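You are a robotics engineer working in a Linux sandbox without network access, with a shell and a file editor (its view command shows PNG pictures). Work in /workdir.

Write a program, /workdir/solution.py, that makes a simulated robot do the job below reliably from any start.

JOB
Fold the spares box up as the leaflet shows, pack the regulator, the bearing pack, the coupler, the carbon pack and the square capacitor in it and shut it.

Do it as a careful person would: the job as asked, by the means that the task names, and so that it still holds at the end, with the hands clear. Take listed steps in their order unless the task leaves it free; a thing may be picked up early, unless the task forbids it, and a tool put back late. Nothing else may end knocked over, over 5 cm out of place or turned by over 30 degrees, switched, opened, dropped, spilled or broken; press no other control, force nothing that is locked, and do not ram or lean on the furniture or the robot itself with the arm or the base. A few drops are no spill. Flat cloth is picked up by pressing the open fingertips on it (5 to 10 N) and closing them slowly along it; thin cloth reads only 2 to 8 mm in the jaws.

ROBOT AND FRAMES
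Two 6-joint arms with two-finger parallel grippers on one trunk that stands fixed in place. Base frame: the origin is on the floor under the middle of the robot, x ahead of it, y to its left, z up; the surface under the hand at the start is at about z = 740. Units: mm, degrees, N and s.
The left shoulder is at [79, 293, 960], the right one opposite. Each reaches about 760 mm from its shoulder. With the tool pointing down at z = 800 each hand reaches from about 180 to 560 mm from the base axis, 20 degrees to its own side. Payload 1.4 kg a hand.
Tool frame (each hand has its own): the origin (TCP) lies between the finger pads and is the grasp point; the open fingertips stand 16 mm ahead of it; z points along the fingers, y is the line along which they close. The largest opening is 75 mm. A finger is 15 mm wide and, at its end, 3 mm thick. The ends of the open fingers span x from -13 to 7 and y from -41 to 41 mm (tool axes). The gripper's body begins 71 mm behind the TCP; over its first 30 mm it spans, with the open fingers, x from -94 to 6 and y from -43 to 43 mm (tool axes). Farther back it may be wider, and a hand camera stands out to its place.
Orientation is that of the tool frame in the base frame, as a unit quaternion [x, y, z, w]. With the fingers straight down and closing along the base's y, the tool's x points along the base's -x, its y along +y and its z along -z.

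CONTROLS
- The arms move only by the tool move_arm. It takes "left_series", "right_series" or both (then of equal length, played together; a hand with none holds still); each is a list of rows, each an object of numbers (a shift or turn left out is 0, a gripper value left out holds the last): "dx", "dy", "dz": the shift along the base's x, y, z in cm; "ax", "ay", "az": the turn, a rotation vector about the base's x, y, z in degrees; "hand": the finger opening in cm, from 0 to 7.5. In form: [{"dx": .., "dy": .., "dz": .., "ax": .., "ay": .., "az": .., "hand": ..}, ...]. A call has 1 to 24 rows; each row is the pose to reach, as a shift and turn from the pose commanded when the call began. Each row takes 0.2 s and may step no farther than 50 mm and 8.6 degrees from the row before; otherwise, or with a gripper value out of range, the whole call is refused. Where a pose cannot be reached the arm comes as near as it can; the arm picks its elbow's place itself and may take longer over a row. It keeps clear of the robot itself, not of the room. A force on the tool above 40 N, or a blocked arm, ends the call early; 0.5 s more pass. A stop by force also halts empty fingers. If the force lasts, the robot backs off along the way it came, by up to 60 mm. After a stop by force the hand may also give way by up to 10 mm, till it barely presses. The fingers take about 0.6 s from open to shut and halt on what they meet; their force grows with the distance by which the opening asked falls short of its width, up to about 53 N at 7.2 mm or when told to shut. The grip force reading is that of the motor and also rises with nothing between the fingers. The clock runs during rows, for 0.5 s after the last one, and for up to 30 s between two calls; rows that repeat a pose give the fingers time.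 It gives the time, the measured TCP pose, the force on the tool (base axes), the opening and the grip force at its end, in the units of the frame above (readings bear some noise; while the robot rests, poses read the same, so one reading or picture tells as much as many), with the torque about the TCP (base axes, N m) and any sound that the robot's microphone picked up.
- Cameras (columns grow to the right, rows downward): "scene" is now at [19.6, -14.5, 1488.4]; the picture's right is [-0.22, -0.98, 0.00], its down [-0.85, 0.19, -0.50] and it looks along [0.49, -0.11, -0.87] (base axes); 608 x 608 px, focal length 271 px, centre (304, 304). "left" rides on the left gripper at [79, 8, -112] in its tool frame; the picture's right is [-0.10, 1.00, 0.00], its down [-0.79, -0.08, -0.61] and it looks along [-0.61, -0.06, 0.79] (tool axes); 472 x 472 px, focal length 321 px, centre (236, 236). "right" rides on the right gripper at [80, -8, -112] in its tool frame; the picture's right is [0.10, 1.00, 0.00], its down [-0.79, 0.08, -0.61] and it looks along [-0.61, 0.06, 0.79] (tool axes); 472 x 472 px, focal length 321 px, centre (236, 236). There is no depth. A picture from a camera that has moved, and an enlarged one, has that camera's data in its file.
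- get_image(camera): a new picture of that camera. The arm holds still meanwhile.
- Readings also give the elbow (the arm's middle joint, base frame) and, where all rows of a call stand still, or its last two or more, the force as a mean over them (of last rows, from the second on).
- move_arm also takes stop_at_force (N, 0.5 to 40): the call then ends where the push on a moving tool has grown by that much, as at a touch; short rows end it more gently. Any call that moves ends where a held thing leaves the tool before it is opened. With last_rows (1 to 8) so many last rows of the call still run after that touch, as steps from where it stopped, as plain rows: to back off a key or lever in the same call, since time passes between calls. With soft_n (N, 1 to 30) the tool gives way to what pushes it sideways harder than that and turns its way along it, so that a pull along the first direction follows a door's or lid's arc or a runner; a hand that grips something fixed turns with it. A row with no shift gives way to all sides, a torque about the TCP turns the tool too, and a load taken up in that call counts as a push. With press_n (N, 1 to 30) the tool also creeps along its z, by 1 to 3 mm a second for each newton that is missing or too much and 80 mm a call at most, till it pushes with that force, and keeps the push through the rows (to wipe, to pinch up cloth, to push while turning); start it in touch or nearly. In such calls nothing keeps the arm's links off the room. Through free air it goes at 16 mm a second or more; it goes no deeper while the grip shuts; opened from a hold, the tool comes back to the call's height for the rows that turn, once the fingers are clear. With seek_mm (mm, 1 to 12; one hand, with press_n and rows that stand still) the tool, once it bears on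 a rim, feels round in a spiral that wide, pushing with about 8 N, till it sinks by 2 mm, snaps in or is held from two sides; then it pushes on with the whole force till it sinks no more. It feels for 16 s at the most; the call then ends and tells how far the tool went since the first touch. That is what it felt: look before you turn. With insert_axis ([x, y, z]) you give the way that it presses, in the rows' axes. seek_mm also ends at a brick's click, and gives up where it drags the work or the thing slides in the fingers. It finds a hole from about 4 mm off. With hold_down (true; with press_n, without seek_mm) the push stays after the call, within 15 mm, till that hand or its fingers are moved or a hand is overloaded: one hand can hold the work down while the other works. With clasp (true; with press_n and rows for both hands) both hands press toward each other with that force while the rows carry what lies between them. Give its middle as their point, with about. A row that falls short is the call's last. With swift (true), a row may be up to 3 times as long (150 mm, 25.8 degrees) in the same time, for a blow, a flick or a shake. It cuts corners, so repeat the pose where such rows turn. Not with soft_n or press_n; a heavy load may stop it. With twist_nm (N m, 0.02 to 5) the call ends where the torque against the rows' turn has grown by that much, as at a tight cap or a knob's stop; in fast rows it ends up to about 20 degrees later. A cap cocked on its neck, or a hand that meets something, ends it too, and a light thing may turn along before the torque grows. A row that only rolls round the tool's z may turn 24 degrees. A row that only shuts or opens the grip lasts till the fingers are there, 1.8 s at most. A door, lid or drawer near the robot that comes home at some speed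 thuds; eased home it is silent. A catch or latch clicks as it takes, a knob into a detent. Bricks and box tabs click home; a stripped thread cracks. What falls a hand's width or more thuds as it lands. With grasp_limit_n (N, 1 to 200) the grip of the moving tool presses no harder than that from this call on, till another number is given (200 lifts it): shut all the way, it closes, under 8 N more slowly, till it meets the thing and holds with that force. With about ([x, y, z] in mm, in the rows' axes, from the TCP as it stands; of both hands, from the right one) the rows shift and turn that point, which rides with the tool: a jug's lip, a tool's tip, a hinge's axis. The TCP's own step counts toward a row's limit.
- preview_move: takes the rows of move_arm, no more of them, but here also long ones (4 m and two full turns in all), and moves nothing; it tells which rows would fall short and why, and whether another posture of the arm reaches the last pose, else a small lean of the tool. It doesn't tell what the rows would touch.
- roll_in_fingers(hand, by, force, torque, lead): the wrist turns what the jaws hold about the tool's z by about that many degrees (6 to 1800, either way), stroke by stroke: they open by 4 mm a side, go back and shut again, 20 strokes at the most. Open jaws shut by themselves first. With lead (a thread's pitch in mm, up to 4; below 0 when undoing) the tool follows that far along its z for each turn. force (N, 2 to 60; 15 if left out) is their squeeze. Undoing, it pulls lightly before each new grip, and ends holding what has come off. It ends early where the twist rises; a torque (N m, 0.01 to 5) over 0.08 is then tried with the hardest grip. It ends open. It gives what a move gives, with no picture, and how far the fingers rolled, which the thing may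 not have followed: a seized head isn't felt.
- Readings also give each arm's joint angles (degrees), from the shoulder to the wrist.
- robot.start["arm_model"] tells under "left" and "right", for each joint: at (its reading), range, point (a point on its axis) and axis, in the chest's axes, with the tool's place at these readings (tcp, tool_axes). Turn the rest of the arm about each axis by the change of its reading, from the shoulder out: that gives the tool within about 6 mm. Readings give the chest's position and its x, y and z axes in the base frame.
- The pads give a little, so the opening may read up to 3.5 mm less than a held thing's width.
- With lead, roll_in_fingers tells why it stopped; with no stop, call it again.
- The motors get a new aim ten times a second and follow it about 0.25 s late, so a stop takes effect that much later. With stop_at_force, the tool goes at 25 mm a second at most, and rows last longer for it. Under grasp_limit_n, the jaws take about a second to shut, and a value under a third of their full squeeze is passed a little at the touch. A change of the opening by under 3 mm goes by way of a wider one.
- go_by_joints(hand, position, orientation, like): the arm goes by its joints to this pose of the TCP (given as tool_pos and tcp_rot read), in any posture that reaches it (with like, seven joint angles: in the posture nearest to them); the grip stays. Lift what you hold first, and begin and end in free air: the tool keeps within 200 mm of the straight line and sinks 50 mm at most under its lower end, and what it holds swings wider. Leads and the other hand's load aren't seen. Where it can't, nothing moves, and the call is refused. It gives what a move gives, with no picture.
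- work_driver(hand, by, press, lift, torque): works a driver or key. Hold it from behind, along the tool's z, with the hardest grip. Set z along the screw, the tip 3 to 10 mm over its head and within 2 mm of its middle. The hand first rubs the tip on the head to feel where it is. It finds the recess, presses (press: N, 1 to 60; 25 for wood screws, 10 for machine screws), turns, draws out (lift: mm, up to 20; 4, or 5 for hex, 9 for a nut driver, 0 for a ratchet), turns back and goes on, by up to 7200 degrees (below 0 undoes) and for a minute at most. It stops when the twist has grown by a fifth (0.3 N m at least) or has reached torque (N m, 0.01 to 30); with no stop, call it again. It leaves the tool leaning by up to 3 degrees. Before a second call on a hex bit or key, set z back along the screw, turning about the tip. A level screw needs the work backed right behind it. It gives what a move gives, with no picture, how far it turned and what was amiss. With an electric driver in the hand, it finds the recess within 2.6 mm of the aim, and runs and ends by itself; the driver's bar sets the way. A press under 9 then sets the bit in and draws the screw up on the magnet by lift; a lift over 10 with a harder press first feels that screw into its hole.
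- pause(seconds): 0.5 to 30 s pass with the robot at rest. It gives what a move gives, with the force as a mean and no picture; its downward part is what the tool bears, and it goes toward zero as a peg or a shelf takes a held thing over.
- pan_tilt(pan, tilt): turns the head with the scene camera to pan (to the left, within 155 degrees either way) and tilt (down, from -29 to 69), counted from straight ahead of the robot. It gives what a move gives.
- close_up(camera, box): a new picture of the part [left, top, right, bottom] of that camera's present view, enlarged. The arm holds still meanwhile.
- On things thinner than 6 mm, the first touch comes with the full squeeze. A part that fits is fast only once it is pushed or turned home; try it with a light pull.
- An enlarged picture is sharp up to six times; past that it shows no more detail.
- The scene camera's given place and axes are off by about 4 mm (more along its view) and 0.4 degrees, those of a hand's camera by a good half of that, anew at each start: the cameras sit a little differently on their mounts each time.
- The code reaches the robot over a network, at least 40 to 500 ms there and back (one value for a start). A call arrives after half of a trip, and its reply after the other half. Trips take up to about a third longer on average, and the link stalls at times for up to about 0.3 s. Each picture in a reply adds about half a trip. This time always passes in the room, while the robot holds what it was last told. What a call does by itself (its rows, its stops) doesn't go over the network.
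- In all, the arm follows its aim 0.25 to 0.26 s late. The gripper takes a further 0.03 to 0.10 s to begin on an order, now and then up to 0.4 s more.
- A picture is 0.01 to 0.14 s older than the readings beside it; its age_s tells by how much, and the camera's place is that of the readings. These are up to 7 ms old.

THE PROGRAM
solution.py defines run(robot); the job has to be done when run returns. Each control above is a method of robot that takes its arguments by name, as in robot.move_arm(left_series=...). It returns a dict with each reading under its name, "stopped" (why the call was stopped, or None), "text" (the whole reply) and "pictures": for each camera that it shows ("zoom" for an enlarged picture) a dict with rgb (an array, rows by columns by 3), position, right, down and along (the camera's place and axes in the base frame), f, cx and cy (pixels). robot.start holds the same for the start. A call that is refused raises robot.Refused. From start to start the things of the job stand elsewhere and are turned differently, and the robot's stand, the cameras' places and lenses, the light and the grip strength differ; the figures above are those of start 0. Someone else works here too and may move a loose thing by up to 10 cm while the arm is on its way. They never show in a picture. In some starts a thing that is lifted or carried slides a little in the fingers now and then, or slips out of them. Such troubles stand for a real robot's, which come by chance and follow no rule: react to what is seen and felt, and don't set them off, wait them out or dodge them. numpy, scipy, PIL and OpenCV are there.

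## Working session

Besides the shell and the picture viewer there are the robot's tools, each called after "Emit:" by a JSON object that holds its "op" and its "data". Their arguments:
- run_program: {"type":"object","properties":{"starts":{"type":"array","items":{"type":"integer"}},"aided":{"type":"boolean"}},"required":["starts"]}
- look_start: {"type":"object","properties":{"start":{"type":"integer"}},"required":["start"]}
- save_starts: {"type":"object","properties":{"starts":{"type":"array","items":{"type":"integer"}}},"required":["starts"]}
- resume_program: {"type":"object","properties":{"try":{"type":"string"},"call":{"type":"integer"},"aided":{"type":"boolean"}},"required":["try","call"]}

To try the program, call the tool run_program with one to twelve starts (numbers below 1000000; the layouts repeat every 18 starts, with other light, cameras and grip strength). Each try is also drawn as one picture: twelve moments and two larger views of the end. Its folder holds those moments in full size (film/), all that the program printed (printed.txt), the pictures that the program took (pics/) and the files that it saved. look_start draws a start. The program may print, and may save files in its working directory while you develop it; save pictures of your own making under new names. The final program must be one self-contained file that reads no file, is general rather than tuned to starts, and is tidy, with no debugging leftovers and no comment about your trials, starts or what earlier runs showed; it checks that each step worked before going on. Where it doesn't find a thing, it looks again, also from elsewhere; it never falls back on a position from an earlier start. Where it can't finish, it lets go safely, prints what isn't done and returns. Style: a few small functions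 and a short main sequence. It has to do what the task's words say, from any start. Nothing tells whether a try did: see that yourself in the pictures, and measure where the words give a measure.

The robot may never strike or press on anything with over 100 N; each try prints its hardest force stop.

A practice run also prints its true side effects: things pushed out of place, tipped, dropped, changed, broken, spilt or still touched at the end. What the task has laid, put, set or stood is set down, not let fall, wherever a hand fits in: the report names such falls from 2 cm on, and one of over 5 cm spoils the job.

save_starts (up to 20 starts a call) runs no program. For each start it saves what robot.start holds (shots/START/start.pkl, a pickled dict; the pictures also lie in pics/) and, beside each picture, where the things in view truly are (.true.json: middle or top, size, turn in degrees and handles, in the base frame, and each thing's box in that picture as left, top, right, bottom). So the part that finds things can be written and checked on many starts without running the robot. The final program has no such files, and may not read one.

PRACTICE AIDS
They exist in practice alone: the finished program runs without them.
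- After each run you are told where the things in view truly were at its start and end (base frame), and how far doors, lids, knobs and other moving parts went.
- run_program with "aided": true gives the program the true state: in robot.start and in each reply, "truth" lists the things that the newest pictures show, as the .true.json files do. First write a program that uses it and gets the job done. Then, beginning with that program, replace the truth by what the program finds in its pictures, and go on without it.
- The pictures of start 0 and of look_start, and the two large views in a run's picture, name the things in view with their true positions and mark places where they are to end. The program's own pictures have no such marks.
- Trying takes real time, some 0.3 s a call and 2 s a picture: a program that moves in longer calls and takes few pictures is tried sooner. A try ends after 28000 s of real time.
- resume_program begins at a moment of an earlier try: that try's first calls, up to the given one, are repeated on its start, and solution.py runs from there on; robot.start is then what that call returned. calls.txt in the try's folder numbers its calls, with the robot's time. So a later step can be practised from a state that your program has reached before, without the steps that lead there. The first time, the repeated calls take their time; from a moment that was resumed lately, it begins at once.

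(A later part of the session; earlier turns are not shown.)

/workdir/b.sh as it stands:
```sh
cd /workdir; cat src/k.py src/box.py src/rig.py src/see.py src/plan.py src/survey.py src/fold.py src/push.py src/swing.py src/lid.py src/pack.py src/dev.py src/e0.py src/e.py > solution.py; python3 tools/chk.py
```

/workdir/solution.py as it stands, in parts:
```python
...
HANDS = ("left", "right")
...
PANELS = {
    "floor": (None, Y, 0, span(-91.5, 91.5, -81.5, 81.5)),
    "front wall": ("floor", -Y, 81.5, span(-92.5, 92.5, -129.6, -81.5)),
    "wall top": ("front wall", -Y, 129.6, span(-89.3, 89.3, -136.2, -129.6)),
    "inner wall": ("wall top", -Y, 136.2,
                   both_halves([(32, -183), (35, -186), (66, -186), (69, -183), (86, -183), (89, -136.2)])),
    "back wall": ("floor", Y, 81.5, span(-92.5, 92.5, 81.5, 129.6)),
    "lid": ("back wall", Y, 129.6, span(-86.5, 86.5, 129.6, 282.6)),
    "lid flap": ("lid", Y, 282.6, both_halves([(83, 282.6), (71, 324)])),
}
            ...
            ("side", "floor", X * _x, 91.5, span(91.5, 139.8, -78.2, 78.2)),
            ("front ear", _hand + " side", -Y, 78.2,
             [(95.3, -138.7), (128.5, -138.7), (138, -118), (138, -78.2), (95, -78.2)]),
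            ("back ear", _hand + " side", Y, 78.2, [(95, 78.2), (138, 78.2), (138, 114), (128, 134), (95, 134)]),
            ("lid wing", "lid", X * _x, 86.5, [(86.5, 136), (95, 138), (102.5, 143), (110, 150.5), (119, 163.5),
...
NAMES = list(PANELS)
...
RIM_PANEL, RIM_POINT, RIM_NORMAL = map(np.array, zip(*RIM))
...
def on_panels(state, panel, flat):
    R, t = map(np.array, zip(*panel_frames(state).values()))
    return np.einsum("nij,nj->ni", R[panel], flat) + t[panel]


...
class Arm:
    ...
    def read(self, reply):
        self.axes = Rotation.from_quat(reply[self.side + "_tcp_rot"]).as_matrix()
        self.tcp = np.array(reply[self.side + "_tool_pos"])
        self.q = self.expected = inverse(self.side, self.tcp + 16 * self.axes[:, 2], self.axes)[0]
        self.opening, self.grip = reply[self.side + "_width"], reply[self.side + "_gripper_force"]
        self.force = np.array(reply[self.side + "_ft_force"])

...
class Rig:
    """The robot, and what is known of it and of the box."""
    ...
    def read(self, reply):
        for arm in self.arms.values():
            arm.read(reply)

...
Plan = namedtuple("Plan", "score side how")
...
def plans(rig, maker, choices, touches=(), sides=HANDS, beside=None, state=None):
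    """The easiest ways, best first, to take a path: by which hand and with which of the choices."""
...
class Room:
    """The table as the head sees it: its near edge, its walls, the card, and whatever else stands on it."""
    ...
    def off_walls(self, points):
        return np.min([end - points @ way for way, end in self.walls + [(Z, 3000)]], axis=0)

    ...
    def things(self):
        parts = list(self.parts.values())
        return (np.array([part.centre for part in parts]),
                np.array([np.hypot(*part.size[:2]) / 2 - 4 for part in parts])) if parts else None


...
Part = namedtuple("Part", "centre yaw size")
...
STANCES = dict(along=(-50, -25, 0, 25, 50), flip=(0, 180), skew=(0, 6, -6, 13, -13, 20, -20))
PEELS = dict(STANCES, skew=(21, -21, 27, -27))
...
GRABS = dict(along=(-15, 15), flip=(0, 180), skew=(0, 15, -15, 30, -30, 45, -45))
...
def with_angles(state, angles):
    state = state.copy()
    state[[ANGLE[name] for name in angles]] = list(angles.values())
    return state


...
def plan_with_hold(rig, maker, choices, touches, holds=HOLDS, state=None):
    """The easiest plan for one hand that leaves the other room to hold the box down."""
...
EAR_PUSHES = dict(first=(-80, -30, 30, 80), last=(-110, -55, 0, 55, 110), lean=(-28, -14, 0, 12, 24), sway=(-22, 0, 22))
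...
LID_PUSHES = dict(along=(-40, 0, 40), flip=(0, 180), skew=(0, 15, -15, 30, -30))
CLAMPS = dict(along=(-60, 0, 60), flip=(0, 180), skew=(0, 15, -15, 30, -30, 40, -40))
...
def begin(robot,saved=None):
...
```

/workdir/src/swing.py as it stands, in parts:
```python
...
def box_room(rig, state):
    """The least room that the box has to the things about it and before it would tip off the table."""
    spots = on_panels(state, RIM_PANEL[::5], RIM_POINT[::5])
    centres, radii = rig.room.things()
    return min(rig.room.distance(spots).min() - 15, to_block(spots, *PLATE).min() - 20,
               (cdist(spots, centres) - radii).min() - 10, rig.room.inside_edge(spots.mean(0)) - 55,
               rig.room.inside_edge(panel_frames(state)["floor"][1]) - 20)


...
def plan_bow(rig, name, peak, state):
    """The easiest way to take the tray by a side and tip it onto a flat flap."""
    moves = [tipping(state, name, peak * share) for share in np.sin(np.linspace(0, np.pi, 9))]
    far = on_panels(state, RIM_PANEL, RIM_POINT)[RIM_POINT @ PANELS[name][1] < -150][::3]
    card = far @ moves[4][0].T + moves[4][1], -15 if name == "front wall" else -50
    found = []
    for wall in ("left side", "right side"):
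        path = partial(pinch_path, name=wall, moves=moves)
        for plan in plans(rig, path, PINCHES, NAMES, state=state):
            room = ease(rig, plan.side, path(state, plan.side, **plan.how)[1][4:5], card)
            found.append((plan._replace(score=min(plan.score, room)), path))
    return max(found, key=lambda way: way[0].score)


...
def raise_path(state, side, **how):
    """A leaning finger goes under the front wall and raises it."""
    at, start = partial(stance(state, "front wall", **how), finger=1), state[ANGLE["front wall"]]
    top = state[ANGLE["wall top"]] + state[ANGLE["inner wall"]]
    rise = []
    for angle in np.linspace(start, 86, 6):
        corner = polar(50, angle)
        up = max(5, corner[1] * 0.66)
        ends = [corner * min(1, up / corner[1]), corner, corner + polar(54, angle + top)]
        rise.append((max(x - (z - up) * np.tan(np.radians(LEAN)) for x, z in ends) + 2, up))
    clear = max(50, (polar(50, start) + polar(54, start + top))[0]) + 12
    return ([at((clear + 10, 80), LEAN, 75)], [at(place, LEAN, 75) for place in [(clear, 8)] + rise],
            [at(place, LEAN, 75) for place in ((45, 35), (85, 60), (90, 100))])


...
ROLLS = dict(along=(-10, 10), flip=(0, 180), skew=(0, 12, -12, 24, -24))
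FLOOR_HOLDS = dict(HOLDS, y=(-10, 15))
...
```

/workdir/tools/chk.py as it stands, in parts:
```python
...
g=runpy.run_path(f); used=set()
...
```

```bash
cd /workdir
cat > tools/off.py <<'E'
import glob,pickle,time,sys,os
exec(open('/workdir/solution.py').read())
os.chdir('/tmp')
def load(run,n):
    class R: start={'truth':[]}; Refused=Exception
    return begin(R,(run,n))
def room(s):
    st,r,state=pickle.load(open('/workdir/tools/rooms.pkl','rb'))[s]
    class R: start=st
    rig=Rig(R); rig.room=Room.__new__(Room); rig.room.__dict__=r; r['parts']={k:Part(*v) for k,v in r['parts'].items()}; rig.state=state; return rig
UV=lambda p:(int((p[0]+p[1])/2**.5),int((p[0]-p[1])/2**.5))
E
python3 - <<'E'
s=open('/workdir/src/swing.py').read()
s=s.replace('''    centres, radii = rig.room.things()
''','''    centres, radii = rig.room.things() or ([Z], 0)
''')
open('/workdir/src/swing.py','w').write(s)
E
sh b.sh; cat > /tmp/f.py <<'E'
exec(open('/workdir/tools/off.py').read())
s=int(sys.argv[1]); rig=room(s); rig.room.parts={}
A={}; OPS=[]
def one(path,ch,t): return lambda st:plans(rig,path,ch,t,state=st)[0]
def two(path,ch,t,h): return lambda st:min(plan_with_hold(rig,path,ch,t,h,st)) if plans(rig,path,ch,t,state=st)[0].score>0 else Plan(-1,'x',{})
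def add(n,f,**k): OPS.append((n,f,dict(A))); A.update({a.replace('_',' '):v for a,v in k.items()})
for h in HANDS:
    n=h+' side'; fam=[n,h+' front ear',h+' back ear']
    add('peel '+h,one(partial(peel_path,name=n,depth=48.3),PEELS,fam),**{n:13})
    add('squeeze '+h,one(partial(squeeze_path,name=n,depth=48.3,angle=13,peak=150),PEELS,fam),**{n:88})
for n in NAMES:
    if 'ear' in n: add(n,one(partial(ear_path,name=n,peak=155),EAR_PUSHES,(n,PANELS[n][0])),**{n:88})
add('bow front',lambda st:plan_bow(rig,'front wall',55,st)[0],front_wall=30)
add('snap',one(partial(snap_path,name='wall top',depth=53.4,peak=120),dict(STANCES,along=(-10,10)),['front wall','wall top','inner wall']),front_wall=40,wall_top=69)
add('roll',two(roll_path,ROLLS,NAMES,FLOOR_HOLDS),front_wall=90,wall_top=85,inner_wall=95)
add('bow back',lambda st:plan_bow(rig,'back wall',70,st)[0],back_wall=22)
for n in ('lid flap','left lid wing','right lid wing'):
    add('grab '+n,one(partial(grab_path,name=n,peak=85),GRABS,['lid',n]),**{n:43})
for n in ('lid flap','left lid wing','right lid wing'):
    add('squeeze '+n,one(partial(squeeze_path,name=n,depth=41,angle=43,peak=148),dict(STANCES,along=(-15,15)),NAMES),**{n:80})
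add('shut',lambda st:min(plans(rig,lid_path,LID_PUSHES,NAMES,['right'],state=st)[0],plans(rig,clamp_path,CLAMPS,NAMES,['left'],state=st)[0],plans(rig,tuck_path,LID_PUSHES,NAMES,['left'],state=st)[0]))
P=np.array(list(product(range(250, 541, 35), range(-300, 301, 40), range(90, 286, 15))), float)
out={}
for n,f,a in OPS:
    t=time.time(); st=with_angles(rig.state,a); ok=[p for p in P if box_room(rig,np.r_[p,st[3:]])>0]
    R=[(f(np.r_[p,st[3:]]),p) for p in ok]; G=[(q,p) for q,p in R if q.score>0]; out[n]=[(q.score,q.side,p) for q,p in R]
    W=lambda p:rig.room.off_walls(on_panels(np.r_[p,st[3:]],RIM_PANEL,RIM_POINT)).min()
    print(s,n,len(G),'/',len(ok),f'{time.time()-t:.0f}s best {max(q.score for q,p in R):.0f}',[f"{q.side[0]}{q.score:.0f} {UV(p)} {p[2]:.0f} w{W(p):.0f}" for q,p in sorted(G,key=lambda g:-W(g[1]))[:1]],'yaws',[int(f([p[2] for q,p in G]or[0])) for f in(min,max)],flush=True)
pickle.dump(out,open(f'/tmp/feas{s}.pkl','wb'))
E
export OMP_NUM_THREADS=1; (timeout 560 python3 /tmp/f.py 7 > /tmp/f7.txt 2>&1 &  timeout 560 python3 /tmp/f.py 1 > /tmp/f1.txt 2>&1; wait); cat /tmp/f7.txt /tmp/f1.txt
```

```text
7 peel left 124 / 133 8s best 14 ['r11 (21, 332) 135 w268'] yaws [90, 285]
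7 squeeze left 129 / 137 13s best 14 ['r13 (21, 332) 135 w268'] yaws [90, 285]
7 peel right 91 / 156 9s best 14 ['r12 (21, 332) 105 w254'] yaws [90, 285]
7 squeeze right 96 / 158 15s best 14 ['r2 (-7, 360) 120 w284'] yaws [90, 285]
7 right front ear 91 / 159 17s best 19 ['r15 (-7, 360) 120 w284'] yaws [90, 150]
7 right back ear 37 / 159 16s best 19 ['r8 (190, 162) 225 w157'] yaws [90, 285]
7 left front ear 109 / 159 14s best 19 ['r19 (21, 332) 135 w268'] yaws [90, 270]
7 left back ear 59 / 159 13s best 19 ['r13 (77, 275) 150 w199'] yaws [120, 285]
7 bow front 54 / 159 24s best 20 ['r5 (-7, 360) 120 w284'] yaws [120, 240]
7 snap 72 / 175 16s best 11 ['r5 (-7, 360) 120 w297'] yaws [90, 165]
7 roll 8 / 216 12s best 6 ['r3 (74, 328) 135 w283'] yaws [120, 150]
7 bow back 124 / 242 34s best 20 ['r4 (74, 328) 135 w319'] yaws [90, 225]
7 grab lid flap 11 / 334 10s best 13 ['r1 (21, 332) 150 w351'] yaws [150, 225]
7 grab left lid wing 63 / 350 9s best 19 ['r1 (17, 385) 120 w355'] yaws [90, 285]
7 grab right lid wing 72 / 383 13s best 19 ['r1 (134, 219) 225 w224'] yaws [90, 285]
7 squeeze lid flap 116 / 400 36s best 19 ['r13 (162, 190) 210 w202'] yaws [90, 285]
7 squeeze left lid wing 145 / 403 38s best 19 ['r16 (106, 247) 210 w259'] yaws [90, 285]
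7 squeeze right lid wing 110 / 416 39s best 19 ['r13 (106, 247) 225 w276'] yaws [90, 285]
7 shut 18 / 420 14s best 11 ['r1 (240, 212) 180 w112'] yaws [150, 210]
1 peel left 728 / 777 18s best 14 ['r14 (-10, 413) 180 w734'] yaws [90, 285]
1 squeeze left 747 / 789 37s best 14 ['r13 (-10, 413) 180 w734'] yaws [90, 285]
1 peel right 657 / 850 22s best 14 ['r12 (38, 463) 165 w722'] yaws [90, 285]
1 squeeze right 628 / 851 48s best 14 ['r10 (38, 463) 165 w722'] yaws [90, 285]
1 right front ear 416 / 852 59s best 19 ['r16 (14, 438) 150 w720'] yaws [90, 285]
1 right back ear 332 / 852 52s best 19 ['r7 (-10, 413) 195 w722'] yaws [90, 285]
1 left front ear 451 / 852 52s best 19 ['r17 (-10, 413) 180 w734'] yaws [90, 270]
1 left back ear 566 / 852 55s best 19 ['r17 (-10, 413) 180 w734'] yaws [90, 285]
1 bow front 525 / 852 117s best 20 ['r20 (-10, 413) 180 w734'] yaws [105, 285]
1 snap 429 / 908 74s best 11 ['r5 (14, 438) 105 w793'] yaws [90, 285]
```

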